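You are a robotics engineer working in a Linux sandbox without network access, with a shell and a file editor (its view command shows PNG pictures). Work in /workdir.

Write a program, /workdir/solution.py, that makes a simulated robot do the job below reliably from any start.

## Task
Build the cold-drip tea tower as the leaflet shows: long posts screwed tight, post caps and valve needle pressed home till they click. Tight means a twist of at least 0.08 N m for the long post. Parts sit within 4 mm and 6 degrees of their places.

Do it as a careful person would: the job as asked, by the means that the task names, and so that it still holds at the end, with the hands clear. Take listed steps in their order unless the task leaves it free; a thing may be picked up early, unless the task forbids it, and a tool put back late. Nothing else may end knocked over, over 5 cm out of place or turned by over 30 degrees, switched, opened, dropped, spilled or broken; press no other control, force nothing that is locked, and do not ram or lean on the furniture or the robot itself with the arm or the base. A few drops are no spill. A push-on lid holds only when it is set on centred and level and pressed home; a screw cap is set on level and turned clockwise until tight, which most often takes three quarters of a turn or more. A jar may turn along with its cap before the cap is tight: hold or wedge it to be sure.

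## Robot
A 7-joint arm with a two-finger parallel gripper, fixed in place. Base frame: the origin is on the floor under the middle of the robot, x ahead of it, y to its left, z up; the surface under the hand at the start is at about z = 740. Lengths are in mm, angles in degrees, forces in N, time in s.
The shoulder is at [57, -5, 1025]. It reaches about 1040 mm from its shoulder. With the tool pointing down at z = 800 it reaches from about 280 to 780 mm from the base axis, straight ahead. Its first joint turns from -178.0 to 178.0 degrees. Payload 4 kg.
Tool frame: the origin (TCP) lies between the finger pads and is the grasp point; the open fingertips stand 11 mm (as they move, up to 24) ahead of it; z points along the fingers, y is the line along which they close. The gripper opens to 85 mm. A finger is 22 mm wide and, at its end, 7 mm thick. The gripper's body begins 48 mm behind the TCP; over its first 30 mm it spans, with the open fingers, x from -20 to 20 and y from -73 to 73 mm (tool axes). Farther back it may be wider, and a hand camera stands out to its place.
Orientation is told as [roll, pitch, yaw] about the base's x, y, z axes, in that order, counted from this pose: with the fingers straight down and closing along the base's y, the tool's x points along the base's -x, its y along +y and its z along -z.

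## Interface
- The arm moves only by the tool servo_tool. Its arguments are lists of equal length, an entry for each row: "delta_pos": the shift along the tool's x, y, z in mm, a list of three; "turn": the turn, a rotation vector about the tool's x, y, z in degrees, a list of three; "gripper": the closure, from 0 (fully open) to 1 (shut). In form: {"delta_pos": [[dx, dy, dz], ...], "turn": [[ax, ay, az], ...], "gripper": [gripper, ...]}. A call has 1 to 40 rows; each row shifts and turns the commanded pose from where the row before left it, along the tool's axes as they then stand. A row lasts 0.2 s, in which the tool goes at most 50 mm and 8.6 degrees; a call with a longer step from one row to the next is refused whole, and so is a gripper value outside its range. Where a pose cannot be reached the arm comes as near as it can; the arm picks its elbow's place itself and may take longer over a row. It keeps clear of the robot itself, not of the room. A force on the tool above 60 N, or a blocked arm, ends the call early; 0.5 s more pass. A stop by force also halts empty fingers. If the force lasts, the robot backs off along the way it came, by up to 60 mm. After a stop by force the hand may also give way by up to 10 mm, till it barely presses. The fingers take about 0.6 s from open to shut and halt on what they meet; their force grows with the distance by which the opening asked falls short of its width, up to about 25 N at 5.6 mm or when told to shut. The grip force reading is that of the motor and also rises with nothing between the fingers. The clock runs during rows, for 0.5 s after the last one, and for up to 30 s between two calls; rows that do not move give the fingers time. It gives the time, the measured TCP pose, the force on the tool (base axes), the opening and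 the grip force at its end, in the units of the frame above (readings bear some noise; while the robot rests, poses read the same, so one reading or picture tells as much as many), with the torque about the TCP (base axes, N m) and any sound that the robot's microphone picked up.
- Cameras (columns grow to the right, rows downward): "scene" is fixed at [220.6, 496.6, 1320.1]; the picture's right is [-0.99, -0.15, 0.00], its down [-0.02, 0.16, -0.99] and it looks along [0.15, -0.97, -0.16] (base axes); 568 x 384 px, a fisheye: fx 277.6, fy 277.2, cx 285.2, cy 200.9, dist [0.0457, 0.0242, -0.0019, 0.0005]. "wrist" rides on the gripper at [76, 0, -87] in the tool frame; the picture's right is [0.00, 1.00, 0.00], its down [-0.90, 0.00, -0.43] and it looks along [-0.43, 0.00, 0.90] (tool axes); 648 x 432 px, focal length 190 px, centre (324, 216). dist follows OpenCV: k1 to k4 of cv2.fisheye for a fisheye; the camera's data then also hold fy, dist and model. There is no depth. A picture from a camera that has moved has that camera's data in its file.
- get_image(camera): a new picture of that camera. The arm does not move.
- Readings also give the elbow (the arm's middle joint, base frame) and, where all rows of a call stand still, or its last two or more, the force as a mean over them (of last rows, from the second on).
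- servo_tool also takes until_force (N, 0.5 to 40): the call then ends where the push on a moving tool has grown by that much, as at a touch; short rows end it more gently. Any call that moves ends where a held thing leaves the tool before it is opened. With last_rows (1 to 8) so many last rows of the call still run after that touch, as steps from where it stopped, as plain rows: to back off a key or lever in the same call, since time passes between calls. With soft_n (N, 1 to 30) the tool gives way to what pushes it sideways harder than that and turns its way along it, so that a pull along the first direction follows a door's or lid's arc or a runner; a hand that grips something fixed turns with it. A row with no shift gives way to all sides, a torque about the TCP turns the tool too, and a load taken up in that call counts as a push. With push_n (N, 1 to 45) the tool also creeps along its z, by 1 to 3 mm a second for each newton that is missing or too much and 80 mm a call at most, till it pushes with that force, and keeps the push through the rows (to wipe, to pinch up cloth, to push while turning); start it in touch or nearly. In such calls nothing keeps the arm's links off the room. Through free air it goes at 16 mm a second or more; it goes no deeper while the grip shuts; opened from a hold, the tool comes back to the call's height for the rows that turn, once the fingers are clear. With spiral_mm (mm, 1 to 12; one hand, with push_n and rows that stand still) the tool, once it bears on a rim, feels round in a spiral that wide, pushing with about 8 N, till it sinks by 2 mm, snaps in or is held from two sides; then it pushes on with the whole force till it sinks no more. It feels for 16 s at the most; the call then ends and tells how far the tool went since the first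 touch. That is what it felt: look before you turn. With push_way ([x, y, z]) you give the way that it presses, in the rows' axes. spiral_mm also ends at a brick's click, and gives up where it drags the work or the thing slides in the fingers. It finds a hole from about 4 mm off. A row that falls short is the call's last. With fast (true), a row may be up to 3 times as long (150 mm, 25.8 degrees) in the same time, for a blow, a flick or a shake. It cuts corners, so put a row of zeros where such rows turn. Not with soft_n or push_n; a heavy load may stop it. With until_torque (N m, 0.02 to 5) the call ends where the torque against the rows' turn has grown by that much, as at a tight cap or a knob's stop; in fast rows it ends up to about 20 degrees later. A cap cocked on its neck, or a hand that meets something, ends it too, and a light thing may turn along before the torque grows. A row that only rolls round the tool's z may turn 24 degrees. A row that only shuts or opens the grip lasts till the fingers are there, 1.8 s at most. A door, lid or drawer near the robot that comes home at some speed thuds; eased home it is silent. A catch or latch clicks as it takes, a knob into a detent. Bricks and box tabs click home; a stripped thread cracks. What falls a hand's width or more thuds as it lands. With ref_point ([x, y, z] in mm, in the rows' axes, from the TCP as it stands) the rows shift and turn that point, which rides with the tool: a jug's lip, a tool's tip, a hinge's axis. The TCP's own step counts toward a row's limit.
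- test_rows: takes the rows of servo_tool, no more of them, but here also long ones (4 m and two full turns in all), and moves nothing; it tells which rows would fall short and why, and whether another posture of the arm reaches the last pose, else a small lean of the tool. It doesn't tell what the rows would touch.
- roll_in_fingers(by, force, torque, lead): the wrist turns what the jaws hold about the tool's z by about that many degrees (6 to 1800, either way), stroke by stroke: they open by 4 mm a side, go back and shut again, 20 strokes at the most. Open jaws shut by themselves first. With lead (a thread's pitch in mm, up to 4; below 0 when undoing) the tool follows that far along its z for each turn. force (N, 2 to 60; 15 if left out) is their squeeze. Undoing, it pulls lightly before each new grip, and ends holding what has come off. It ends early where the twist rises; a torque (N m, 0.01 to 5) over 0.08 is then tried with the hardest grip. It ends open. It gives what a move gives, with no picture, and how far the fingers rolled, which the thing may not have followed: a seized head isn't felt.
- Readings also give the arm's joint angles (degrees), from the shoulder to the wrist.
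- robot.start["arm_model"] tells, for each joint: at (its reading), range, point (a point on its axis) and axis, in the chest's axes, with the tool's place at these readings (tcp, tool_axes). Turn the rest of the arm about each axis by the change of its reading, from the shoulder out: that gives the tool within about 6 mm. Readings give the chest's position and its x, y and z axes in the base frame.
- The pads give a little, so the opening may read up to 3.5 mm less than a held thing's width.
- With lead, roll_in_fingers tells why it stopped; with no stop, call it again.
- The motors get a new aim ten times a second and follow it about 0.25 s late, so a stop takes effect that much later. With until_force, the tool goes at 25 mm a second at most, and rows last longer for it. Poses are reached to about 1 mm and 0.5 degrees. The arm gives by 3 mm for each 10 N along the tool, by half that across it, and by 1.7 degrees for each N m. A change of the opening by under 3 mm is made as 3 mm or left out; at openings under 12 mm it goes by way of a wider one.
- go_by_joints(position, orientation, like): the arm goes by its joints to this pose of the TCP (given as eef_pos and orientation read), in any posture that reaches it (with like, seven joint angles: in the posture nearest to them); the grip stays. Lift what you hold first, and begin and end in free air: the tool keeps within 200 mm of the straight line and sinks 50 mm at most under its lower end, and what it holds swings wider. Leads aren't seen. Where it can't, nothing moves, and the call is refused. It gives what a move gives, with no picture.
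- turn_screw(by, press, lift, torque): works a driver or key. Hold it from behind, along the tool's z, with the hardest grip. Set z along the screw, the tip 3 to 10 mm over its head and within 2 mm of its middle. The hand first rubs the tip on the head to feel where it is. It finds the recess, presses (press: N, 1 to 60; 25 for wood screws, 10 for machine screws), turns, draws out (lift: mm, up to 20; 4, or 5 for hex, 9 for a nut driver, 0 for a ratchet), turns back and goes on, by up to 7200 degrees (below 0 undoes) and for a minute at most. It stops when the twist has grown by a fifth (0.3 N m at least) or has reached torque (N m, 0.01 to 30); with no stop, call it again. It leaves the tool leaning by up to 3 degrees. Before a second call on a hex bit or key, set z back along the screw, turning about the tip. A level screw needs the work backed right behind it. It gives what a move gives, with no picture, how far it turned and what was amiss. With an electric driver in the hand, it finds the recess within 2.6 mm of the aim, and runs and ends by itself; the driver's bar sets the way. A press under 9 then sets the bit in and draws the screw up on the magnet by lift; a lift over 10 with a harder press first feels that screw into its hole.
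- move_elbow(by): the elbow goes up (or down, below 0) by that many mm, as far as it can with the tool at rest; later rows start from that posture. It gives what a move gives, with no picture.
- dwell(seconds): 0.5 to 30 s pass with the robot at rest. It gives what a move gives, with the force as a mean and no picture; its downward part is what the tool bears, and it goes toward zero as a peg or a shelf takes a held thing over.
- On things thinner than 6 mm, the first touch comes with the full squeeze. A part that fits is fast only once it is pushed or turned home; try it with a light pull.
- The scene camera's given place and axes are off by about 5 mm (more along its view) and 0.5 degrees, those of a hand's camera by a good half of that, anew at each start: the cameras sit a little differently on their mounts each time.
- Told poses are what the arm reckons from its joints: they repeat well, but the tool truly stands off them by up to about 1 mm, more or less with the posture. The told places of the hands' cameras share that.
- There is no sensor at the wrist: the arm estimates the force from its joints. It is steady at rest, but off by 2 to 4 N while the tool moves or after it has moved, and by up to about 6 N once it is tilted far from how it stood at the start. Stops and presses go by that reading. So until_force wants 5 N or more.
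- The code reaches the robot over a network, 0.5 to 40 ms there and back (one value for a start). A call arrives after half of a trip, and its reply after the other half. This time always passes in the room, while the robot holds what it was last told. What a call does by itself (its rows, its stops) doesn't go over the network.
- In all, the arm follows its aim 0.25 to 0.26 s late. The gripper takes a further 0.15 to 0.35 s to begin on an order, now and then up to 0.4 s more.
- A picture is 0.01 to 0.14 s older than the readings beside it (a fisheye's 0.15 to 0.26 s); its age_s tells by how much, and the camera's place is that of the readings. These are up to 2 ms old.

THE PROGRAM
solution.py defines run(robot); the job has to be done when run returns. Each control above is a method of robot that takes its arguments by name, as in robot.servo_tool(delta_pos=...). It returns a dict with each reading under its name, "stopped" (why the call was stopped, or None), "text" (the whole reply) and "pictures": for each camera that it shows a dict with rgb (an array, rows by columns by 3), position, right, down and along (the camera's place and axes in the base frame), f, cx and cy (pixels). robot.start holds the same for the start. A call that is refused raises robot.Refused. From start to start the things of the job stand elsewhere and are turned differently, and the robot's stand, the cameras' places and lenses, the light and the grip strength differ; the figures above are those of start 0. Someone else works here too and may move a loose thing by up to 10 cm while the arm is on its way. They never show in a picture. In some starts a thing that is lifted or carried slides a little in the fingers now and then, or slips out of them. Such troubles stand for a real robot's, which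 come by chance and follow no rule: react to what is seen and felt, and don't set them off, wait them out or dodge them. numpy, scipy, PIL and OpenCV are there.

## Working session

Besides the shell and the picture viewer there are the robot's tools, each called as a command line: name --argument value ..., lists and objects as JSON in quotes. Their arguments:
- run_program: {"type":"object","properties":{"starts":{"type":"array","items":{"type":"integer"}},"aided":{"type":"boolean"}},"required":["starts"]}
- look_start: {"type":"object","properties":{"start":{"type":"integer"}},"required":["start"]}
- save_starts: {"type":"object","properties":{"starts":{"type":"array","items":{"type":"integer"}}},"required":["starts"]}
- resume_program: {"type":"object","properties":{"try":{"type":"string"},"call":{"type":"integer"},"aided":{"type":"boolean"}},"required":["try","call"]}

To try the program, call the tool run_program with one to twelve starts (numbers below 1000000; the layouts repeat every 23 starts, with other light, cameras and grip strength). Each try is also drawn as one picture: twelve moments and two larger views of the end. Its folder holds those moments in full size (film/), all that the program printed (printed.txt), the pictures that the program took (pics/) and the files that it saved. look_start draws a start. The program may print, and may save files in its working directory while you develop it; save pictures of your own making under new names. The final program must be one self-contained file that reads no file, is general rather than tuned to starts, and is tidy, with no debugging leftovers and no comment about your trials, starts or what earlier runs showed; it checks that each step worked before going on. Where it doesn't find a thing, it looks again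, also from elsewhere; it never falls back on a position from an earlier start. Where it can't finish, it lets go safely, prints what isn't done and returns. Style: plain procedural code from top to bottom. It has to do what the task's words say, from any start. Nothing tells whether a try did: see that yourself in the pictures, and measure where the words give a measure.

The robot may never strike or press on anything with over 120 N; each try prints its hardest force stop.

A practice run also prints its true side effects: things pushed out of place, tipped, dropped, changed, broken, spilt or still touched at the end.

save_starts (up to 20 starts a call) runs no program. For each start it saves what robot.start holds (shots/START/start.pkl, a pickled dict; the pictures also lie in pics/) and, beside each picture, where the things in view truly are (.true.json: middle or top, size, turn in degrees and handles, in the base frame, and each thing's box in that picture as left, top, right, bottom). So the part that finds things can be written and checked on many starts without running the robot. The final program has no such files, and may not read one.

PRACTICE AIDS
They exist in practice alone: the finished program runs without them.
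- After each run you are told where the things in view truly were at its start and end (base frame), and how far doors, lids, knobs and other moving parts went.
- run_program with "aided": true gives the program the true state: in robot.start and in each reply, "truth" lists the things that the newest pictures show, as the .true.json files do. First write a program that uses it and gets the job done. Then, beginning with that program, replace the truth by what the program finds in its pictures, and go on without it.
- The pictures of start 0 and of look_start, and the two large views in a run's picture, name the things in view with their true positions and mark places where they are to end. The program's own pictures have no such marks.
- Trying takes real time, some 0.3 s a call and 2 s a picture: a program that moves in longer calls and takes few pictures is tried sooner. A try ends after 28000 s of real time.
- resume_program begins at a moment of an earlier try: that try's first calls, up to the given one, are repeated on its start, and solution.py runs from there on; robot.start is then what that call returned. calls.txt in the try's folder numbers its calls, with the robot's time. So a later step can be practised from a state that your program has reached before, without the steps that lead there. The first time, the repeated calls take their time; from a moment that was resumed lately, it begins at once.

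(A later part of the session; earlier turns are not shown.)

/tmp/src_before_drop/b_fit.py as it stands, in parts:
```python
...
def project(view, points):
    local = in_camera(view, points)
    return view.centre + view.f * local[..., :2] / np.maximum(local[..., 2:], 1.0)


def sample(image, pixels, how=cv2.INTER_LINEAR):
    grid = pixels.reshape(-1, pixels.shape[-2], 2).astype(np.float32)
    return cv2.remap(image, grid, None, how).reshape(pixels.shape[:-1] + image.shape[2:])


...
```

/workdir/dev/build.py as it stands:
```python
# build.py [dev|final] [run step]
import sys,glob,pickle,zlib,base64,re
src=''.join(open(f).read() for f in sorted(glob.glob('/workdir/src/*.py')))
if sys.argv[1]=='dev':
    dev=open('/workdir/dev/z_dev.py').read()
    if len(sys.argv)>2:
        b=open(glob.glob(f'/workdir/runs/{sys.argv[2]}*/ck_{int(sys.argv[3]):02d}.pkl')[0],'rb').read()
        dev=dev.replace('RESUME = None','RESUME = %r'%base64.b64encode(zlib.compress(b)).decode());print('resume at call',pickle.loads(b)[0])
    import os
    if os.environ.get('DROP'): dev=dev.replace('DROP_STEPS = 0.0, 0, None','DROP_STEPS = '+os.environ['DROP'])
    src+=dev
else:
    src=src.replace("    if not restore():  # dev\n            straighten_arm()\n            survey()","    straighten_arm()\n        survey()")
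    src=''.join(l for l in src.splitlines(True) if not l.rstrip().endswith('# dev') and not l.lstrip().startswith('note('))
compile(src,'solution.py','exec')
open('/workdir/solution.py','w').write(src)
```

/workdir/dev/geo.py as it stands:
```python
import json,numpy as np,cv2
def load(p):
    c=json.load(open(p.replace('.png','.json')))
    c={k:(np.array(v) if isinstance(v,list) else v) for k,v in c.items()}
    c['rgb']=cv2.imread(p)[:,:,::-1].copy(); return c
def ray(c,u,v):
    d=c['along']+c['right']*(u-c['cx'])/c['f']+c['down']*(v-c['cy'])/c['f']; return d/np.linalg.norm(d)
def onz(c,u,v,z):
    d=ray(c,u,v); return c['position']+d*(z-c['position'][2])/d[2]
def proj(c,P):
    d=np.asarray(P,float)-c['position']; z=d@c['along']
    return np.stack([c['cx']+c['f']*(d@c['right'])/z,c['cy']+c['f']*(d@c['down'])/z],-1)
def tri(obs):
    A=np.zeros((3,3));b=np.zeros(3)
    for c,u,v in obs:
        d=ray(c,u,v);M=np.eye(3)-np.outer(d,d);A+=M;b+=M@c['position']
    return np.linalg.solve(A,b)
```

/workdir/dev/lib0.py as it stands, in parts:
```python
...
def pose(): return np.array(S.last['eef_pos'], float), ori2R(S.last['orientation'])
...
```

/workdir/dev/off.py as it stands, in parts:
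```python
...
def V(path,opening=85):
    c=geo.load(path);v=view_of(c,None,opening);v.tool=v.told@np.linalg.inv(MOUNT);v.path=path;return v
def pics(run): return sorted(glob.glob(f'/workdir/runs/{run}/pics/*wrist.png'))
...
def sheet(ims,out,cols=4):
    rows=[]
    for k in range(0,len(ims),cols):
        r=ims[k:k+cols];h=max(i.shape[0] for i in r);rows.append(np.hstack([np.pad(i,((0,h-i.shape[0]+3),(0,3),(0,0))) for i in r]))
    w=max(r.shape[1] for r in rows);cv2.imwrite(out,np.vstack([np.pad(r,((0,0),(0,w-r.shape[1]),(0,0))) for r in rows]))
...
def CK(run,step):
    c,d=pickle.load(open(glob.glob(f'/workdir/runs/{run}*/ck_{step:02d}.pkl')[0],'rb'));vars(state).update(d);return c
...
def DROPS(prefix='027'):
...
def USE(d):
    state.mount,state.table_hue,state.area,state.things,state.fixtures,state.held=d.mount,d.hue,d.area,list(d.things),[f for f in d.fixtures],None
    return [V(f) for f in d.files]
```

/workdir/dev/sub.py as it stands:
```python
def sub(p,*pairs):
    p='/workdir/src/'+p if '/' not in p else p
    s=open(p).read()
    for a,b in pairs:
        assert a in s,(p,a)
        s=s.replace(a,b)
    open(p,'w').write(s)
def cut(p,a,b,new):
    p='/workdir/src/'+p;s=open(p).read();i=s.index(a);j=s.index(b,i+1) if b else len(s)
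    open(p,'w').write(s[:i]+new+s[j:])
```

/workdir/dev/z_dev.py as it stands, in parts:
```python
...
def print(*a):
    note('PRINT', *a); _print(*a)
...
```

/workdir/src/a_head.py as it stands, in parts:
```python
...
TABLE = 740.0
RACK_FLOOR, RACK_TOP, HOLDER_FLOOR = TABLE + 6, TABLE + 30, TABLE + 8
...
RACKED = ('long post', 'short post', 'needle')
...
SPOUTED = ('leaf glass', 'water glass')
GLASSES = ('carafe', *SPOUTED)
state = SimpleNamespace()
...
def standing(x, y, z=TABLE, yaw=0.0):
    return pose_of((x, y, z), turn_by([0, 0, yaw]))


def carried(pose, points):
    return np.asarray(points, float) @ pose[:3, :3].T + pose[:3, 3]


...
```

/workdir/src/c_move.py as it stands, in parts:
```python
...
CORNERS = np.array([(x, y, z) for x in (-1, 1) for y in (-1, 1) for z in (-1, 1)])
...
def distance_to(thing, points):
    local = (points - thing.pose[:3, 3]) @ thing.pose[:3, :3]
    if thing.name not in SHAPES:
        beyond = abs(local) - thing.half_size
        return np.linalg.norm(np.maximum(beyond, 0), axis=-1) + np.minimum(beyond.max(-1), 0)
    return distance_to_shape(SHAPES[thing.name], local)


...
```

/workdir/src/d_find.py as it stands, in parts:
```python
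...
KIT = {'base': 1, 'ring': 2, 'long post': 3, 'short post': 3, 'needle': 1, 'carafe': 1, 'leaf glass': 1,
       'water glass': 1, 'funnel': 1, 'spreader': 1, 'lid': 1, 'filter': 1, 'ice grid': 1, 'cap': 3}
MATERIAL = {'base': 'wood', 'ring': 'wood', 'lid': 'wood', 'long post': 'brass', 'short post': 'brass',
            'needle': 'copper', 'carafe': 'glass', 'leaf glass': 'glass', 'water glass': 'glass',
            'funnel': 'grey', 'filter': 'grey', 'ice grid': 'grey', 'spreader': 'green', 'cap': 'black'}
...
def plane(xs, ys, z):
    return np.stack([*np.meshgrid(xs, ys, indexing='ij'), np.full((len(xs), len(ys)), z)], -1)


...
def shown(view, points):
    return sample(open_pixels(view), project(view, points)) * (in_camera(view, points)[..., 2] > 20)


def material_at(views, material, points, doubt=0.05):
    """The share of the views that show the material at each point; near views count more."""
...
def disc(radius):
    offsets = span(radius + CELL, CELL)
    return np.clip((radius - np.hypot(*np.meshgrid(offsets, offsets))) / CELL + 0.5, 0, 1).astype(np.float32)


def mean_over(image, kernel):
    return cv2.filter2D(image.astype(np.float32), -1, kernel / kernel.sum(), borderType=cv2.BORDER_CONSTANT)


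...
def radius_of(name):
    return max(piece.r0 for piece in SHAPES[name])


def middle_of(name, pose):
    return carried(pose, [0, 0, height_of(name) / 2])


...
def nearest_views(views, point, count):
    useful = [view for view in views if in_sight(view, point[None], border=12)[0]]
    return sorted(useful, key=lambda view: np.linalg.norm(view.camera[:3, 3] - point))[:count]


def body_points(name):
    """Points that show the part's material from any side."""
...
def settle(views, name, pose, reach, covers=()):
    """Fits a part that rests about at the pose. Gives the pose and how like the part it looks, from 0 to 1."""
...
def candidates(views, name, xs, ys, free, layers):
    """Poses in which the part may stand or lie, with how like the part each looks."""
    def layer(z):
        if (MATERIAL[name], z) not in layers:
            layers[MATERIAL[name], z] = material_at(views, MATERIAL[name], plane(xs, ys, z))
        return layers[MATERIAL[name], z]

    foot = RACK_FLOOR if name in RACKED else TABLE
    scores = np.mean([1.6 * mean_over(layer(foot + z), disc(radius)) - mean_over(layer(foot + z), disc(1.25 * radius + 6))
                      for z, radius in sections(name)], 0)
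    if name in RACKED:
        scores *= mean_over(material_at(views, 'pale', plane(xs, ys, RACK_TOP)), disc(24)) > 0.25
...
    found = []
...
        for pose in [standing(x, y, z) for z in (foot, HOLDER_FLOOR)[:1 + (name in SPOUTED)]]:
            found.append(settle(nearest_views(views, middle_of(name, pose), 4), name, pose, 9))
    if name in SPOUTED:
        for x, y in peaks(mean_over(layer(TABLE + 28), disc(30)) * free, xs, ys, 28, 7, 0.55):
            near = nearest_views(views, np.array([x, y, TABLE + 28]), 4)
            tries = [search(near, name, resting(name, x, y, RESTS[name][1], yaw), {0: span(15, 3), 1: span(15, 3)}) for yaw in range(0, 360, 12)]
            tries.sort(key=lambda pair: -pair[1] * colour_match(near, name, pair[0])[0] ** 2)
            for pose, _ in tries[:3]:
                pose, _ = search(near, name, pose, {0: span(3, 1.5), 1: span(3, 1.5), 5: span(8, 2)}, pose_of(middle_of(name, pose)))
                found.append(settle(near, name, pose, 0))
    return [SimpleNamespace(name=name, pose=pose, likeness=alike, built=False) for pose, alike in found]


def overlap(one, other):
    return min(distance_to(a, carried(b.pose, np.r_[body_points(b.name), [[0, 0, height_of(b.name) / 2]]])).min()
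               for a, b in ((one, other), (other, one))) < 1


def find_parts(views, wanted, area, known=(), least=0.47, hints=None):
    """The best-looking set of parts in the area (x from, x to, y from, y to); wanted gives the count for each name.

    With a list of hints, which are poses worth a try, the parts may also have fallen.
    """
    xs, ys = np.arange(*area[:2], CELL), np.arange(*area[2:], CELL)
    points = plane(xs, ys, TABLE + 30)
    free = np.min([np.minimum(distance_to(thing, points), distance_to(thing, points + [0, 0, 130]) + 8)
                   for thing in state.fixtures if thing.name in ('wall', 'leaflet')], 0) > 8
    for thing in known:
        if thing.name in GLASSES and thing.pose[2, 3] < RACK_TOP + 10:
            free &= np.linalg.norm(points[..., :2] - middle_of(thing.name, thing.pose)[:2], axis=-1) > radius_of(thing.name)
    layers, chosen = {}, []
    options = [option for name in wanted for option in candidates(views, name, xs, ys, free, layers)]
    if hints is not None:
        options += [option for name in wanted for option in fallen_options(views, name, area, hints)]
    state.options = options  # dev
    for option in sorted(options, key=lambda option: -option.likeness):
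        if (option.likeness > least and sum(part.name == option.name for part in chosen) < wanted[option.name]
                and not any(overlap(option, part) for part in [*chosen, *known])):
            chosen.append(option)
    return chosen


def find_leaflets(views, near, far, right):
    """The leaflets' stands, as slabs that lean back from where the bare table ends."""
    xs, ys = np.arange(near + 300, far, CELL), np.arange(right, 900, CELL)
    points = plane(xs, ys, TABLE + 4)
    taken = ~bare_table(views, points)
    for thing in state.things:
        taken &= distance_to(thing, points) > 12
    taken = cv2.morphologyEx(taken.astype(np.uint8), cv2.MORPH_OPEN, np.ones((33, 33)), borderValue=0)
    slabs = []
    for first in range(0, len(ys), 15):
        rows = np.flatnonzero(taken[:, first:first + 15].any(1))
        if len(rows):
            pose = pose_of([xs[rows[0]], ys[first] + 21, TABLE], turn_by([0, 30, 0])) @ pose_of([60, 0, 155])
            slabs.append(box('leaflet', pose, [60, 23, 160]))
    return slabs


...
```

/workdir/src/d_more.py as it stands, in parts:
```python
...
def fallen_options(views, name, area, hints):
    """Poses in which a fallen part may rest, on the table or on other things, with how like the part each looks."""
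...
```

```bash
cd /workdir && python dev/q.py | head -1 | cut -c1-900; grep -n "peaks(scores \* free" -B3 -A3 src/d_find.py
```

```text
[ 376. -189.  776.] 0 0.31 | [ 378. -187.  784.] 0 0.33 | [ 628. -186.  776.] 0 0.26 | [ 628. -190.  784.] 0 0.3 | [ 637. -188.  776.] 0 0.28 | [ 636. -191.  784.] 0 0.3 | [741. -45. 776.] 0 0.2 | [749. -45. 784.] 0 0.18 | [ 623. -176.  776.] 0 0.14 | [ 625. -176.  784.] 0 0.15 | [ 359. -190.  776.] 0 0.21 | [ 360. -190.  784.] 0 0.22 | [757. 184. 776.] 0 0.18 | [758. 185. 784.] 0 0.19 | [739.  61. 776.] 0 0.14 | [746.  59. 784.] 0 0.15 | [739. 100. 776.] 0 0.18 | [752. 100. 784.] 0 0.14 | [ 629. -205.  776.] 0 0.17 | [ 628. -205.  784.] 0 0.17 | [ 631. -187.  768.] 84 0.34 | [ 632. -193.  768.] 84 0.33 | [ 632. -193.  768.] 84 0.33 | [ 357. -193.  768.] 84 0.26 | [ 376. -190.  768.] 84 0.21 | [ 373. -197.  768.] 84 0.25 | [ 631. -195.  768.] 84 0.27 | [ 629. -196.  768.] 84 0.27 | [ 629. -196.  768.] 84 0.28 | [758. 101. 768.] 84 0.18 | [755. 100. 768.] 84 0.17 | [756. 105. 768.] 84 0.1
233-        scores *= mean_over(material_at(views, 'pale', plane(xs, ys, RACK_TOP)), disc(24)) > 0.25
234-    count = {'brass': 10, 'grey': 5, 'glass': 10, 'black': 8}.get(MATERIAL[name], KIT[name] + 2)
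235-    found = []
236:    for x, y in peaks(scores * free, xs, ys, max(0.9 * radius_of(name), 15), count, 0.12 if name in SPOUTED else 0.2):
237-        for pose in [standing(x, y, z) for z in (foot, HOLDER_FLOOR)[:1 + (name in SPOUTED)]]:
238-            found.append(settle(nearest_views(views, middle_of(name, pose), 4), name, pose, 9))
239-    if name in SPOUTED:
```

```bash
cd /workdir && cat > dev/q.py <<'EOF'
exec(open('/workdir/dev/off.py').read())
ims=[]
for run in ('028_start61','028_start62','028_start47','026_start55','026_start57','026_start60'):
    P=pics(run)[1:16]
    USE(DROPS(run)[0]) if '61' in run else CK(run,0)
    views=[V(p) for p in P]
    xs,ys=np.arange(1100,250,-2.),np.arange(800,-750,-2.)
    pts=plane(xs,ys,TABLE+2);tot=0;W=0
    for v in views:
        w=shown(v,pts)/(1+(np.linalg.norm(pts[...,:2]-v.camera[:2,3],axis=-1)/200)**6);tot=tot+w[...,None]*sample(v.image,project(v,pts));W=W+w
    im=np.clip(tot/(W[...,None]+1e-9)*1.3,0,255).astype(np.uint8)[...,::-1].copy()
    for t in state.fixtures[1:]:
        C=carried(t.pose,CORNERS*t.half_size)
        if t.name=='leaflet': C=carried(t.pose,np.array([[-60,-23,-155],[-60,23,-155],[-60,23,-100],[-60,-23,-100.]]))
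        cv2.polylines(im,[cv2.convexHull(np.c_[(800-C[:,1])/2,(1100-C[:,0])/2].astype(np.int32))],True,(0,0,255),1)
    ims.append(im)
sheet(ims,'v/a.png',2)
EOF
python dev/q.py
```

```text
(no output)
```

View /workdir/v/a.png

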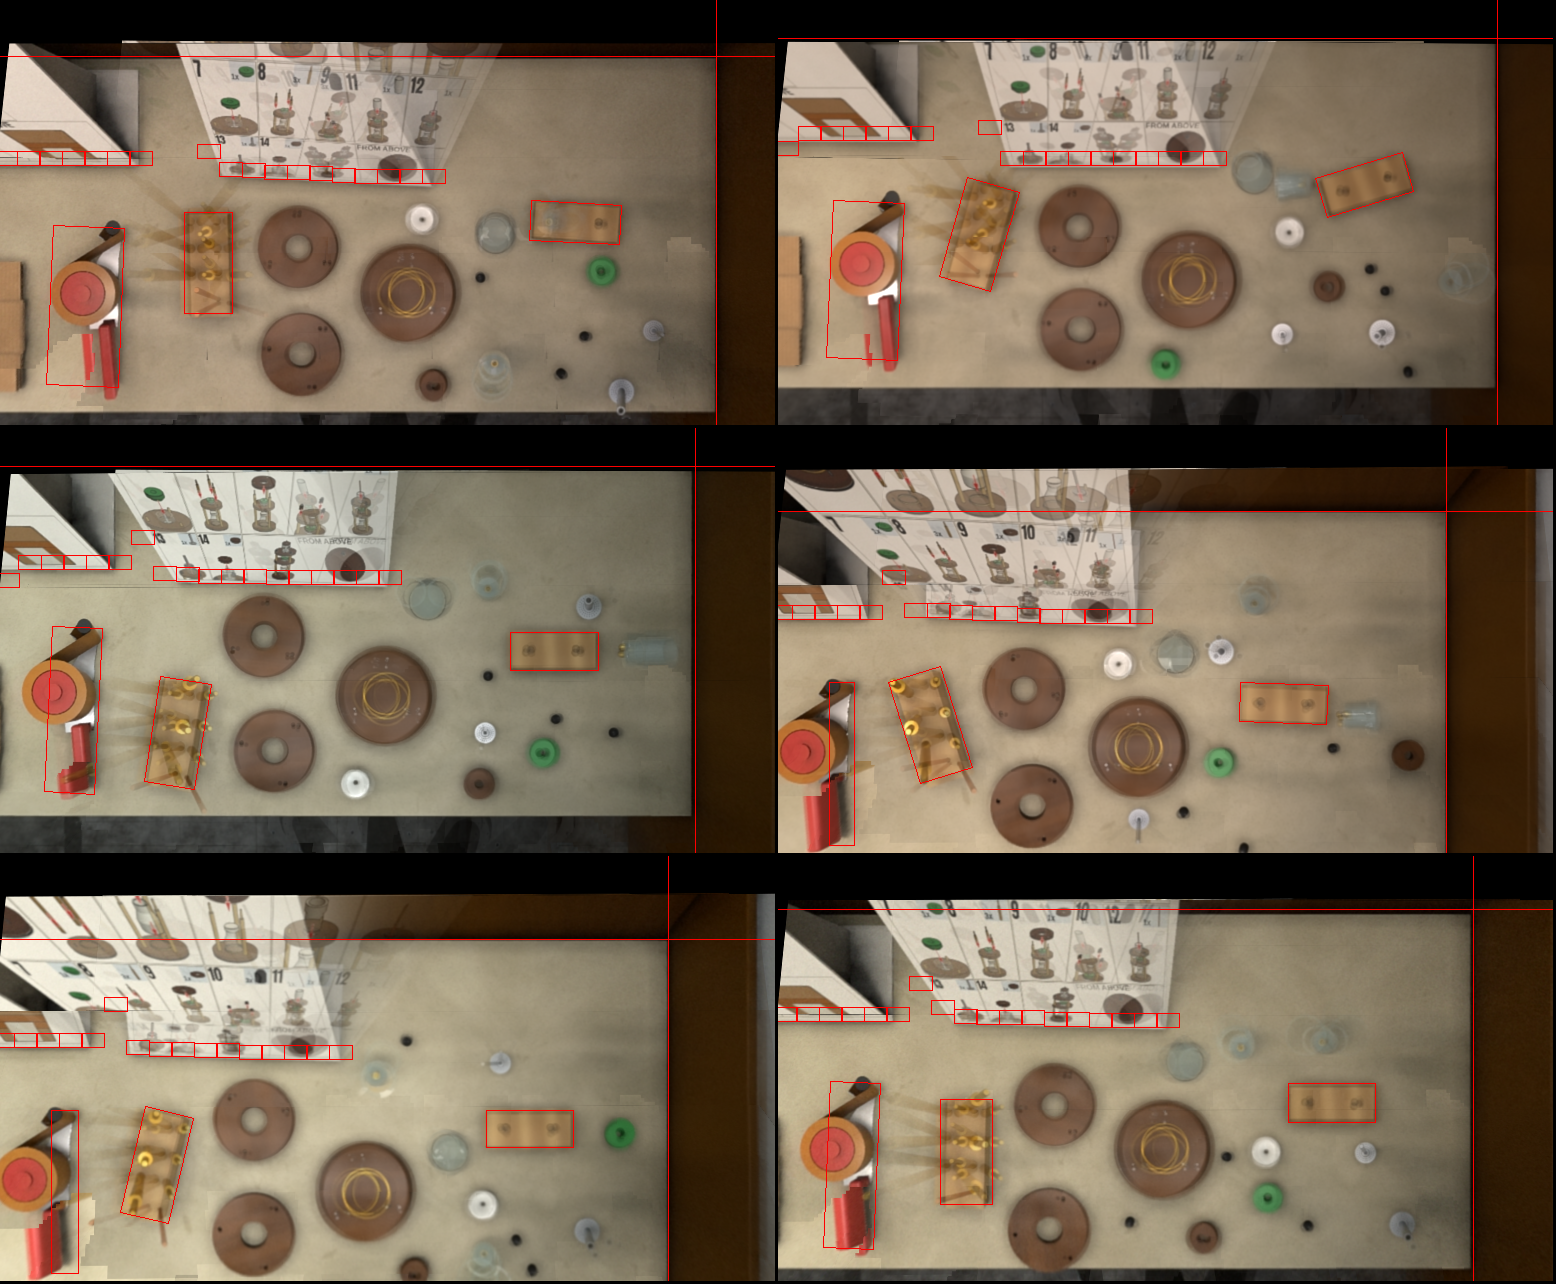

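```bash
cd /workdir && python - <<'EOF'
exec(open('dev/sub.py').read())
cut('d_find.py',"    points = plane(xs, ys, TABLE + 30)\n    free = np.min","def find_leaflets",'''    points = plane(xs, ys, TABLE + 30)
    backs = [thing for thing in state.fixtures if thing.name in ('wall', 'leaflet')]
    gap = np.min([np.minimum(distance_to(thing, points), distance_to(thing, points + [0, 0, 130]) + 30) for thing in backs], 0)
    layers, chosen = {}, []
    options = [option for name in wanted for option in candidates(views, name, xs, ys, gap > min(radius_of(name), 28), layers)]
    if hints is not None:
        options += [option for name in wanted for option in fallen_options(views, name, area, hints)]
    state.options = options  # dev
    for option in sorted(options, key=lambda option: -option.likeness):
        if (option.likeness > least and sum(part.name == option.name for part in chosen) < wanted[option.name]
                and not any(overlap(option, part) for part in [*chosen, *known])
                and all(distance_to(thing, carried(option.pose, body_points(option.name))).min() > -12 for thing in backs)):
            chosen.append(option)
    return chosen


''')
sub('d_find.py',("max(0.9 * radius_of(name), 15)","max(1.2 * radius_of(name), 15)"))
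EOF
cat > dev/q.py <<'EOF'
exec(open('/workdir/dev/off.py').read())
from multiprocessing import Pool
runs=sorted(glob.glob('runs/02[468]_*'))
def one(r):
    run=os.path.basename(r);P=pics(run)[1:16]
    if len(P)<15 or not (os.path.exists(r+'/ck_00.pkl') or 'start61' in r): return ''
    if os.path.exists(r+'/ck_00.pkl'): CK(run,0)
    else: USE(DROPS(run)[0])
    state.mount=state.mount.copy();views=[V(p) for p in P];known=[t for t in state.things if t.name in ('base','ring')]
    state.fixtures=[f for f in state.fixtures if f.name!='other']
    F=find_parts(views,{n:c for n,c in KIT.items() if n not in ('base','ring')},state.area,known,0.1)
    rest=sorted([o for o in state.options if not any(overlap(o,f) for f in F+known)],key=lambda o:-o.likeness)[:1]
    return run+' n%d '%len(F)+' '.join('%s z%.0f L%.2f'%(f.name,f.pose[2,3],f.likeness) for f in F if f.likeness<.62 or f.name in SPOUTED)+' | other %.2f\n'%(rest[0].likeness if rest else 0)
cv2.setNumThreads(1)
with Pool(2) as p: print(''.join(p.map(one,runs,1)))
EOF
OMP_NUM_THREADS=1 python dev/q.py;python dev/build.py dev
```

```text
024_start46 n18 leaf glass z740 L0.90 water glass z740 L0.87 short post z746 L0.60 | other 0.39
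024_start47 n18 leaf glass z740 L0.92 water glass z770 L0.73 | other 0.38
024_start48 n18 leaf glass z740 L0.95 water glass z740 L0.85 short post z746 L0.60 | other 0.32
024_start49 n18 leaf glass z740 L0.85 water glass z740 L0.57 | other 0.28
026_start55 n18 water glass z740 L0.84 leaf glass z764 L0.80 | other 0.17
026_start57 n18 leaf glass z740 L0.84 water glass z740 L0.69 short post z746 L0.60 | other 0.19
026_start60 n18 leaf glass z740 L0.80 water glass z740 L0.72 | other 0.33
028_start47 n18 leaf glass z740 L0.85 water glass z770 L0.70 long post z746 L0.59 | other 0.38
028_start61 n17 water glass z740 L0.73 | other 0.21
028_start62 n18 water glass z740 L0.77 short post z746 L0.62 short post z746 L0.59 leaf glass z764 L0.56 | other 0.22
```

```bash
cd /workdir && cat > dev/q2.py <<'EOF'
exec(open('/workdir/dev/off.py').read())
run='028_start61';P=pics(run)[1:16];USE(DROPS(run)[0]);views=[V(p) for p in P];known=[t for t in state.things if t.name not in GLASSES]
pk=peaks
def peaks(scores,xs,ys,*a):
    r=pk(scores,xs,ys,*a);print([(x,y,round(float(scores[xs==x][0,ys==y][0]),2)) for x,y in np.array(r).tolist()]);return r
F=find_parts(views,{'leaf glass':1},state.area,known,0.1)
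EOF
python dev/q2.py
```

```text
[(376.0, -187.0, 0.73), (619.0, -190.0, 0.72), (658.0, -46.0, 0.53), (655.0, -190.0, 0.53), (340.0, -184.0, 0.47), (634.0, -157.0, 0.46), (391.0, -220.0, 0.45), (634.0, -223.0, 0.43), (355.0, -217.0, 0.41), (445.0, -493.0, 0.37)]
[(628.0, -187.0, 0.99), (373.0, -190.0, 0.91), (637.0, -214.0, 0.78), (346.0, -181.0, 0.74), (658.0, -46.0, 0.69), (655.0, -178.0, 0.68), (358.0, -214.0, 0.67)]
```

```bash
cd /workdir && python - <<'EOF'
exec(open('dev/sub.py').read())
sub('d_find.py',("    count = {'brass'","    scores *= scores >= cv2.dilate(scores, np.ones((3, 3)))\n    count = {'brass'"))
EOF
python dev/q2.py; OMP_NUM_THREADS=1 python dev/q.py;python dev/build.py dev
```

```text
[(376.0, -187.0, 0.73), (619.0, -190.0, 0.72), (658.0, -46.0, 0.53), (445.0, -493.0, 0.37), (331.0, -424.0, 0.31), (289.0, 323.0, 0.31), (919.0, -124.0, 0.3), (658.0, -301.0, 0.28), (289.0, 281.0, 0.27), (289.0, 485.0, 0.26)]
[(628.0, -187.0, 0.99), (373.0, -190.0, 0.91), (637.0, -214.0, 0.78), (346.0, -181.0, 0.74), (658.0, -46.0, 0.69), (655.0, -178.0, 0.68), (358.0, -214.0, 0.67)]
024_start46 n18 leaf glass z740 L0.90 water glass z740 L0.87 short post z746 L0.60 | other 0.28
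024_start47 n18 leaf glass z740 L0.92 water glass z770 L0.73 | other 0.38
024_start48 n18 leaf glass z740 L0.95 water glass z740 L0.85 short post z746 L0.60 | other 0.32
024_start49 n18 leaf glass z740 L0.85 water glass z740 L0.57 | other 0.28
026_start55 n18 water glass z740 L0.84 leaf glass z764 L0.80 | other 0.17
026_start57 n18 leaf glass z740 L0.84 water glass z740 L0.69 short post z746 L0.60 | other 0.19
026_start60 n18 leaf glass z740 L0.80 water glass z740 L0.72 | other 0.33
028_start47 n18 leaf glass z740 L0.85 water glass z770 L0.70 long post z746 L0.59 | other 0.38
028_start61 n18 leaf glass z748 L0.94 water glass z740 L0.73 | other 0.21
028_start62 n18 water glass z740 L0.77 short post z746 L0.62 short post z746 L0.59 leaf glass z764 L0.56 | other 0.26
```

```bash
cd /workdir && python - <<'EOF'
exec(open('dev/sub.py').read())
cut('d_find.py',"    if name in RACKED:\n        scores *=","        for x, y in peaks(mean_over(layer(TABLE + 28)",'''    scores *= (scores >= cv2.dilate(scores, np.ones((3, 3)))) & free
    pale = material_at(views, 'pale', plane(xs, ys, RACK_TOP)) if name in RACKED + SPOUTED else None
    count = {'brass': 10, 'grey': 6, 'glass': 6, 'black': 8}.get(MATERIAL[name], KIT[name] + 2)
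    on_rack = mean_over(pale, disc(24)) > 0.25 if name in RACKED else 1
    poses = [standing(x, y, foot) for x, y in peaks(scores * on_rack, xs, ys, max(1.2 * radius_of(name), 15), count, 0.2)]
    if name in SPOUTED:
        poses += [standing(x, y, HOLDER_FLOOR) for x, y in peaks(scores * (mean_over(pale, disc(60)) > 0.12), xs, ys, 30, 4, 0.05)]
    found = [settle(nearest_views(views, middle_of(name, pose), 4), name, pose, 9) for pose in poses]
    if name in SPOUTED:
''')
EOF
python dev/q2.py; OMP_NUM_THREADS=1 python dev/q.py;python dev/build.py dev
```

```text
[(376.0, -187.0, 0.73), (619.0, -190.0, 0.72), (658.0, -46.0, 0.53), (445.0, -493.0, 0.37), (331.0, -424.0, 0.31), (289.0, 323.0, 0.31)]
[(658.0, -301.0, 0.28)]
[(628.0, -187.0, 0.99), (373.0, -190.0, 0.91), (637.0, -214.0, 0.78), (346.0, -181.0, 0.74), (658.0, -46.0, 0.69), (655.0, -178.0, 0.68), (358.0, -214.0, 0.67)]
024_start46 n18 leaf glass z740 L0.90 water glass z740 L0.87 short post z746 L0.60 | other 0.28
024_start47 n18 leaf glass z740 L0.92 water glass z770 L0.73 | other 0.38
024_start48 n18 leaf glass z740 L0.95 water glass z740 L0.85 short post z746 L0.60 | other 0.32
024_start49 n18 leaf glass z740 L0.85 water glass z740 L0.57 | other 0.28
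026_start55 n18 water glass z740 L0.84 leaf glass z764 L0.80 | other 0.17
026_start57 n18 leaf glass z740 L0.84 water glass z740 L0.69 short post z746 L0.60 | other 0.19
026_start60 n18 leaf glass z740 L0.80 water glass z740 L0.72 | other 0.33
028_start47 n18 leaf glass z740 L0.85 water glass z770 L0.70 long post z746 L0.59 | other 0.38
028_start61 n18 leaf glass z748 L0.94 water glass z740 L0.73 | other 0.21
028_start62 n18 water glass z740 L0.77 short post z746 L0.62 short post z746 L0.59 leaf glass z764 L0.56 | other 0.26
```

run_program --starts '[53,61,62,51,54]' --aided true

```text
start 53: the program ran to its end; ended at 1411 s after 671 calls; force stops 0; side effects: none; picture: runs/031_start53/film.png
truly, at the start (base frame, mm): tower base middle [451.0, -78.0, 757.0], turned -91.0 degrees; short post middle [525.0, 294.0, 791.0], turned 97.0 degrees; short post middle [574.0, 300.0, 791.0], turned 97.0 degrees; short post middle [624.0, 305.0, 791.0], turned 97.0 degrees; shelf ring middle [349.0, 142.0, 747.0], turned 110.0 degrees; shelf ring middle [541.0, 142.0, 747.0], turned 160.0 degrees; glass carafe middle [659.0, -156.0, 779.0], turned 95.0 degrees; carafe funnel middle [441.0, -521.0, 748.0], turned 5.0 degrees; short leaf glass middle [676.0, -270.0, 776.0], turned -131.0 degrees; tall water glass middle [287.0, -198.0, 787.0], turned 67.0 degrees; stemmed leaf filter middle [385.0, -226.0, 777.0], turned -125.0 degrees; drip spreader middle [511.0, -248.0, 748.0], turned -57.0 degrees; ice grid middle [452.0, -438.0, 773.0], turned 167.0 degrees; wooden lid middle [303.0, -441.0, 748.0], turned 4.0 degrees; long post middle [519.0, 342.0, 827.0], turned 97.0 degrees; post cap middle [383.0, -297.0, 750.0], turned -41.0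 degrees
truly, at the end (base frame, mm): tower base middle [450.0, -78.0, 757.0], turned -90.0 degrees; short post middle [414.0, -135.0, 959.0], turned 56.0 degrees; shelf ring middle [450.0, -79.0, 906.0], turned 30.0 degrees; shelf ring middle [444.0, -79.0, 997.0], turned 30.0 degrees; glass carafe middle [450.0, -78.0, 803.0], turned 50.0 degrees; short leaf glass middle [451.0, -79.0, 894.0], turned -115.0 degrees; tall water glass middle [287.0, -198.0, 787.0], turned 67.0 degrees; ice grid middle [452.0, -438.0, 773.0], turned 167.0 degrees; wooden lid middle [303.0, -441.0, 748.0], turned 4.0 degrees; long post middle [516.0, -78.0, 845.0], turned 53.0 degrees; post cap middle [383.0, -297.0, 750.0], turned -41.0 degrees; long post middle [417.0, -135.0, 845.0], turned 62.0 degrees; post cap middle [262.0, -335.0, 750.0], turned -89.0 degrees; long post middle [417.0, -20.0, 845.0], turned 73.0 degrees; post cap middle [332.0, -324.0, 750.0], turned -140.0 degrees; copper valve needle middle [475.0, 288.0, 805.0], turned 97.0 degrees
Trouble: the ring does not sit in its seat
Trouble: the ring is out of reach
Trouble: the ring is out of reach
Trouble: the ring is out of reach
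Trouble: not found: ring
Stopped: not found: ring
Not done: ring, cap, cap, cap, water glass, needle, ice grid, lid
END done 12 cpu 174 time 1411.0

start 61: the program ran to its end; ended at 1149 s after 515 calls; force stops 0; side effects: none; picture: runs/031_start61/film.png
truly, at the start (base frame, mm): tower base middle [514.0, -20.0, 757.0], turned -90.0 degrees; short post middle [548.0, 355.0, 791.0], turned 91.0 degrees; short post middle [598.0, 356.0, 791.0], turned 91.0 degrees; short post middle [648.0, 357.0, 791.0], turned 91.0 degrees; shelf ring middle [394.0, 196.0, 747.0], turned 110.0 degrees; shelf ring middle [604.0, 202.0, 747.0], turned 150.0 degrees; glass carafe middle [630.0, -193.0, 779.0], turned 30.0 degrees; carafe funnel middle [660.0, -47.0, 748.0], turned 1.0 degrees; short leaf glass middle [657.0, -305.0, 784.0], turned 86.0 degrees; tall water glass middle [376.0, -191.0, 787.0], turned 27.0 degrees; stemmed leaf filter middle [439.0, -508.0, 777.0], turned 130.0 degrees; drip spreader middle [556.0, -404.0, 748.0], turned -59.0 degrees; ice grid middle [318.0, -444.0, 773.0], turned -148.0 degrees; wooden lid middle [334.0, -69.0, 748.0], turned 122.0 degrees; long post middle [547.0, 403.0, 827.0], turned 91.0 degrees; post cap middle [354.0, -323.0, 750.0], turned 160.0 degrees
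truly, at the end (base frame, mm): tower base middle [515.0, -20.0, 757.0], turned -90.0 degrees; short post middle [482.0, -77.0, 959.0], turned 52.0 degrees; short post middle [470.0, 17.0, 958.0], turned 86.0 degrees; shelf ring middle [517.0, -24.0, 998.0], turned -81.0 degrees; shelf ring middle [515.0, -19.0, 906.0], turned 150.0 degrees; glass carafe middle [516.0, -20.0, 803.0], turned -10.0 degrees; short leaf glass middle [515.0, -18.0, 894.0], turned 106.0 degrees; tall water glass middle [376.0, -191.0, 787.0], turned 27.0 degrees; stemmed leaf filter middle [514.0, -18.0, 910.0], turned 179.0 degrees; drip spreader middle [514.0, -17.0, 932.0], turned -35.0 degrees; ice grid middle [318.0, -444.0, 773.0], turned -148.0 degrees; wooden lid middle [334.0, -69.0, 748.0], turned 122.0 degrees; long post middle [581.0, -20.0, 845.0], turned 51.0 degrees; post cap middle [354.0, -323.0, 750.0], turned 160.0 degrees; post cap middle [544.0, -163.0, 750.0], turned -20.0 degrees; long post middle [482.0, -77.0, 845.0], turned 47.0 degrees
Trouble: the ring does not sit in its seat
Trouble: not found: ring
Stopped: not found: ring
Not done: ring, cap, cap, cap, water glass, needle, ice grid, lid
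END done 12 cpu 126 time 1149.0

start 62: the program ran to its end; ended at 1086 s after 495 calls; force stops 0; side effects: none; picture: runs/031_start62/film.png
truly, at the start (base frame, mm): tower base middle [540.0, -22.0, 757.0], turned -88.0 degrees; short post middle [596.0, 377.0, 791.0], turned 74.0 degrees; short post middle [645.0, 364.0, 791.0], turned 74.0 degrees; short post middle [693.0, 351.0, 791.0], turned 74.0 degrees; shelf ring middle [443.0, 196.0, 747.0], turned 109.0 degrees; shelf ring middle [645.0, 200.0, 747.0], turned 160.0 degrees; glass carafe middle [750.0, -151.0, 779.0], turned 167.0 degrees; carafe funnel middle [635.0, -221.0, 748.0], turned 41.0 degrees; short leaf glass middle [724.0, -231.0, 767.0], turned 2.0 degrees; tall water glass middle [536.0, -540.0, 787.0], turned 80.0 degrees; stemmed leaf filter middle [433.0, -207.0, 777.0], turned 116.0 degrees; drip spreader middle [376.0, 26.0, 748.0], turned -119.0 degrees; ice grid middle [435.0, -407.0, 773.0], turned -89.0 degrees; wooden lid middle [526.0, -298.0, 748.0], turned 27.0 degrees; long post middle [609.0, 424.0, 827.0], turned 74.0 degrees; post cap middle [359.0, -458.0, 750.0], turned 145.0 degrees
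truly, at the end (base frame, mm): tower base middle [540.0, -22.0, 757.0], turned -88.0 degrees; short post middle [508.0, -81.0, 959.0], turned 48.0 degrees; short post middle [507.0, 37.0, 959.0], turned 62.0 degrees; short post middle [607.0, -18.0, 959.0], turned 47.0 degrees; shelf ring middle [540.0, -22.0, 906.0], turned 152.0 degrees; shelf ring middle [542.0, -16.0, 996.0], turned 30.0 degrees; glass carafe middle [540.0, -23.0, 803.0], turned 43.0 degrees; carafe funnel middle [541.0, -24.0, 843.0], turned 63.0 degrees; short leaf glass middle [540.0, -22.0, 894.0], turned 178.0 degrees; tall water glass middle [536.0, -540.0, 787.0], turned 80.0 degrees; drip spreader middle [540.0, -23.0, 932.0], turned -162.0 degrees; ice grid middle [435.0, -407.0, 773.0], turned -89.0 degrees; wooden lid middle [526.0, -298.0, 748.0], turned 27.0 degrees; long post middle [505.0, 34.0, 845.0], turned 65.0 degrees; post cap middle [359.0, -458.0, 750.0], turned 145.0 degrees; long post middle [508.0, -80.0, 845.0], turned 42.0 degrees
Trouble: the ring does not sit in its seat
Trouble: not found: ring
Stopped: not found: ring
Not done: ring, cap, cap, cap, water glass, needle, ice grid, lid
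END done 12 cpu 100 time 1085.6

start 51: the program ran to its end; ended at 1534 s after 758 calls; force stops 0; side effects: none; picture: runs/031_start51/film.png
truly, at the start (base frame, mm): tower base middle [600.0, -22.0, 757.0], turned -88.0 degrees; short post middle [502.0, 361.0, 791.0], turned 85.0 degrees; short post middle [551.0, 356.0, 791.0], turned 85.0 degrees; short post middle [601.0, 351.0, 791.0], turned 85.0 degrees; shelf ring middle [503.0, 206.0, 747.0], turned 103.0 degrees; shelf ring middle [719.0, 208.0, 747.0], turned 161.0 degrees; glass carafe middle [841.0, -138.0, 779.0], turned 29.0 degrees; carafe funnel middle [604.0, -295.0, 748.0], turned -77.0 degrees; short leaf glass middle [563.0, -182.0, 776.0], turned -86.0 degrees; tall water glass middle [919.0, -256.0, 787.0], turned 125.0 degrees; stemmed leaf filter middle [435.0, -35.0, 777.0], turned 86.0 degrees; drip spreader middle [524.0, -295.0, 748.0], turned 83.0 degrees; ice grid middle [482.0, -422.0, 773.0], turned -69.0 degrees; wooden lid middle [423.0, -124.0, 748.0], turned -179.0 degrees; long post middle [506.0, 408.0, 827.0], turned 85.0 degrees; post cap middle [419.0, -192.0, 750.0], turned -122.0 degrees
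truly, at the end (base frame, mm): tower base middle [601.0, -22.0, 757.0], turned -89.0 degrees; short post middle [569.0, -80.0, 959.0], turned 57.0 degrees; short post middle [566.0, 34.0, 959.0], turned 73.0 degrees; short post middle [667.0, -20.0, 959.0], turned 47.0 degrees; shelf ring middle [503.0, 209.0, 747.0], turned 102.0 degrees; shelf ring middle [601.0, -22.0, 906.0], turned -88.0 degrees; glass carafe middle [602.0, -22.0, 803.0], turned -174.0 degrees; carafe funnel middle [602.0, -23.0, 843.0], turned -45.0 degrees; tall water glass middle [919.0, -256.0, 787.0], turned 125.0 degrees; drip spreader middle [602.0, -22.0, 932.0], turned 110.0 degrees; ice grid middle [482.0, -422.0, 773.0], turned -69.0 degrees; wooden lid middle [423.0, -124.0, 748.0], turned -179.0 degrees; long post middle [569.0, -80.0, 845.0], turned 65.0 degrees; post cap middle [419.0, -192.0, 750.0], turned -122.0 degrees; long post middle [667.0, -21.0, 845.0], turned 42.0 degrees; post cap middle [642.0, -446.0, 750.0], turned -83.0 degrees
Trouble: the base is not in sight
Trouble: the base is not in sight
Trouble: the base is not in sight
Trouble: the base is not in sight
Trouble: the base is not in sight
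Trouble: the base is not in sight
Trouble: the base is not in sight
Trouble: the base is not in sight
Stopped: the base is not in sight
Not done: ring, cap, cap, cap, water glass, needle, ice grid, lid
END done 12 cpu 88 time 1534.2

start 54: the program ran to its end; ended at 1101 s after 487 calls; force stops 0; side effects: none; picture: runs/031_start54/film.png
truly, at the start (base frame, mm): tower base middle [464.0, 80.0, 757.0], turned -90.0 degrees; short post middle [451.0, 440.0, 791.0], turned 99.0 degrees; short post middle [501.0, 448.0, 791.0], turned 99.0 degrees; short post middle [550.0, 456.0, 791.0], turned 99.0 degrees; shelf ring middle [349.0, 292.0, 747.0], turned 110.0 degrees; shelf ring middle [541.0, 292.0, 747.0], turned 160.0 degrees; glass carafe middle [619.0, 82.0, 779.0], turned -94.0 degrees; carafe funnel middle [496.0, -61.0, 748.0], turned 163.0 degrees; short leaf glass middle [437.0, -238.0, 767.0], turned -53.0 degrees; tall water glass middle [706.0, -164.0, 787.0], turned 154.0 degrees; stemmed leaf filter middle [341.0, -232.0, 777.0], turned 72.0 degrees; drip spreader middle [287.0, -145.0, 748.0], turned -129.0 degrees; ice grid middle [456.0, -396.0, 773.0], turned -63.0 degrees; wooden lid middle [645.0, -64.0, 748.0], turned 58.0 degrees; long post middle [444.0, 488.0, 827.0], turned 99.0 degrees; post cap middle [305.0, 136.0, 750.0], turned 31.0 degrees
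truly, at the end (base frame, mm): tower base middle [480.0, 69.0, 757.0], turned -103.0 degrees; short post middle [462.0, 136.0, 959.0], turned 69.0 degrees; short post middle [545.0, 54.0, 959.0], turned 41.0 degrees; short post middle [433.0, 18.0, 959.0], turned 62.0 degrees; shelf ring middle [432.0, 82.0, 998.0], turned 178.0 degrees; shelf ring middle [480.0, 69.0, 906.0], turned 136.0 degrees; glass carafe middle [481.0, 70.0, 803.0], turned -172.0 degrees; tall water glass middle [706.0, -164.0, 787.0], turned 154.0 degrees; drip spreader middle [479.0, 71.0, 932.0], turned -97.0 degrees; ice grid middle [456.0, -396.0, 773.0], turned -63.0 degrees; wooden lid middle [645.0, -64.0, 748.0], turned 58.0 degrees; long post middle [435.0, 21.0, 845.0], turned 61.0 degrees; post cap middle [305.0, 136.0, 750.0], turned 31.0 degrees; long post middle [545.0, 54.0, 845.0], turned 46.0 degrees; post cap middle [430.0, -52.0, 750.0], turned -117.0 degrees; long post middle [461.0, 132.0, 845.0], turned 81.0 degrees
Trouble: the ring does not sit in its seat
Trouble: not found: ring
Stopped: not found: ring
Not done: ring, cap, cap, cap, water glass, needle, ice grid, lid
END done 12 cpu 125 time 1100.7
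```

```bash
cd /workdir; for s in 53 54 51; do echo == $s; sed -n '/STEP 12 /,$p' runs/031_start$s/log.txt | tr -s ' ' | cut -c1-170 | head -22; done; grep -n "^def check_seated" -A18 src/g_work.py
```

```text
== 53
[299] STEP 12 ring
[299] way [541.33 142.06 740. 0. -0. ] merit 18.07 open 72 tilt 0.0 terms [ 11.36 524.16 763.03 28.62 0. 0. ]
[302] hover [-0.18 -0.12 0. ] 0.9
[305] close [-0.05 -0.32 0. ] 0.92 off [-0.02 -0.51 1.52 0.08 -0.11 -0.17]
[307] width 53.3
[307] in hand [ 0.02 0. 0.07 0. -0.2 0. ]
[311] held [-0.22 0.29 0.26 0.38 -0.42 -0.15] 0.43 free [-0.3 0.02 4.36 -0.34 -0.29 0.02] 0.88
[311] SLID
[311] tower [ 0.02 0.34 0.13 -0.15 0.11 -0.06] 0.68
[315] at 28 [-0.08 -0.07 -0.58 0.09 -0.16 0.01]
[318] short -5.48 [ 0.22 -0.17] [-0.3, -0.6, -2.0] [0.19, 0.05, -0.12]
[322] tower [-0.91 -0.84 0.02 -0.06 0.08 0.04] 0.59
[322] seated [-0.01 -0.11] 0.14 off seat [1.15 0.58]
[330] tower [-0.19 1.45 0.29 0.03 0.26 0.36] 0.43
[330] tower [ 0.7 -0.05 0.11 -0.19 -0.14 0.11] 0.45
[330] tower [-0.18 1.73 0.14 0.19 -0.12 -0.22] 0.46
[330] tower [-0.38 -0.34 0.13 0.04 0.16 -0.16] 0.42
[330] seated [-0.12 0.42] 0.13 off seat [ 1.15 -1.71]
[330] PRINT Trouble: the ring does not sit in its seat
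[372] guess ring [367. 490. 801.] 48 0.17
[388] guess ring [ 322. -661. 892.] 79 0.46
[388] found again [('ring', array([ 353., -654., 995.]), 72, -90, 0.52)]
== 54
[319] STEP 12 ring
[319] way [348.33 292.63 740. -0. 0. ] merit 17.86 open 72 tilt 0.0 terms [ 40.97 370.19 763.03 -50.96 -0. 0. ]
[322] hover [ 0.3 -0.03 0. ] 0.9
[325] close [-0.13 0.14 0. ] 0.82 off [-0.39 -0.07 -1.04 0.11 -0.01 -0.13]
[327] width 53.1
[327] in hand [-1.04 -0. 0.07 0. -0.1 -0. ]
[331] held [ 0.4 0.21 -0.46 0.09 0.09 0.12] 0.92 free [ 0.42 0.21 -0.5 0.07 0.1 0.09] 0.92
[331] tower [-0.1 -0.18 0.07 -0.01 0. 0.04] 0.57
[334] at 28 [ 0.34 -0.51 0.47 0.32 -0.15 0.15]
[337] short -5.13 [ 0.14 -0.21] [0.2, 0.9, -0.7] [-0.5, 0.09, -0.09]
[338] SOUND heard: thud
[341] tower [-0.78 0.24 0.08 -0.01 -0.08 0.03] 0.5
[341] seated [-0.42 -0.15] 0.09 off seat [ 0.47 -0.59]
[349] tower [ 0.76 -0.76 0.33 0.1 0.34 -0.29] 0.53
[349] tower [ 0.32 0.22 -0.08 0.11 -0.05 0.07] 0.71
[349] tower [-0. -0.66 0.15 -0.23 -0.06 -0.21] 0.61
[349] tower [ 0.43 1. 0.32 -0.09 0.27 0.25] 0.5
[349] seated [ 0.03 -0.31] 0.1 off seat [-0.37 -0.5 ]
[349] PRINT Trouble: the ring does not sit in its seat
[391] guess ring [351. 632. 788.] 36 0.15
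[407] guess ring [ 402. -505. 893.] 77 0.62
[423] guess ring [391. 24. 876.] 85 0.17
== 51
[302] STEP 12 ring
[302] way [503.57 207.05 740. -0. 0. ] merit 11.07 open 72 tilt 12.0 terms [ 24.06 539.49 764.87 -100.87 -11.78 2.26]
[305] hover [-0.01 0.27 0. ] 0.93
[308] close [-0.05 0.07 0. ] 0.8 off [-0.57 -0.16 -1.09 -0. 0.01 0.17]
[310] width 53.6
[310] in hand [-0. 0. 0.24 -0. 0. 0. ]
[314] held [ 0.47 -0.54 -0.08 -0.21 0.07 -0.2 ] 0.92 free [ 0.58 -0.54 -0.06 -0.23 0.07 -0.08] 0.93
[314] tower [0. 0. 0. 0. 0. 0.] 0.0
[348] PRINT Trouble: the base is not in sight
[350] held [ 0.08 0.03 -0.03 0.12 0.09 -0.03] 0.92 free [ 0.09 0.03 -0.05 0.13 0.1 -0.02] 0.93
[354] at 6.0 [-0.5 0.15 -0.55 0.25 -0.01 -0.24]
[356] short 0.14 [-0.03 0.47] [-2.4, 1.0, 0.7] [-0.16, -0.19, -0.03]
[359] way [503.48 207.86 740. 0. 0. ] merit 11.06 open 72 tilt 12.0 terms [ 24.13 539.72 764.87 -101.04 -11.78 2.3 ]
[362] hover [-0.14 0.15 0. ] 0.94
[365] close [ 0.25 -0.05 0. ] 0.75 off [ 0.44 -0.18 1.64 -0.03 -0.33 -0.12]
[367] width 53.6
[367] in hand [-0.07 0. -0.36 -0. -0.4 0. ]
[371] held [ 0.16 -0.55 -0.18 -0.17 0.16 -0.26] 0.92 free [ 0.22 -0.55 -0.13 -0.2 0.2 -0.19] 0.92
[371] tower [0. 0. 0. 0. 0. 0.] 0.0
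[405] PRINT Trouble: the base is not in sight
[407] held [ 0.07 0.02 -0.04 0.16 0.04 -0.09] 0.95 free [ 0.04 0.01 -0.1 0.2 0.05 -0.13] 0.96
[411] at 6.0 [ 0.34 -0.43 -0.02 0.04 -0.2 -0.2 ]
272:def check_seated(part, step):
273-    """Looks whether the part sits in its seat, in doubt from all sides; if so, it counts as built."""
274-    left = part.pose = standing(*part.pose[:2, 3], seat_of(step)[2, 3], yaw_of(part.pose))
275-    spread = [0.6, 0.6, 0, 0, 0, float(part.name == 'ring')]
276-    for least in (0.45, 0.35):
277-        views = [look()] if least > 0.4 else look_round(middle_of(part.name, left))
278-        for view in views:
279-            measure_seat(view, step)
280-        pose, share = fit(views, part.name, left, spread, covers=covers_of(part), windows=(1.5, 1, 1))
281-        note('  seated', (pose - left)[:2, 3], share, 'off seat', (pose - seat_of(step))[:2, 3])
282-        if share > least and np.linalg.norm((pose - seat_of(step))[:2, 3]) < 3.8:
283-            part.pose, part.built, part.height = pose, True, step.height
284-            return
285-    forget(part)
286-    raise Trouble(f'the {part.name} does not sit in its seat')
```

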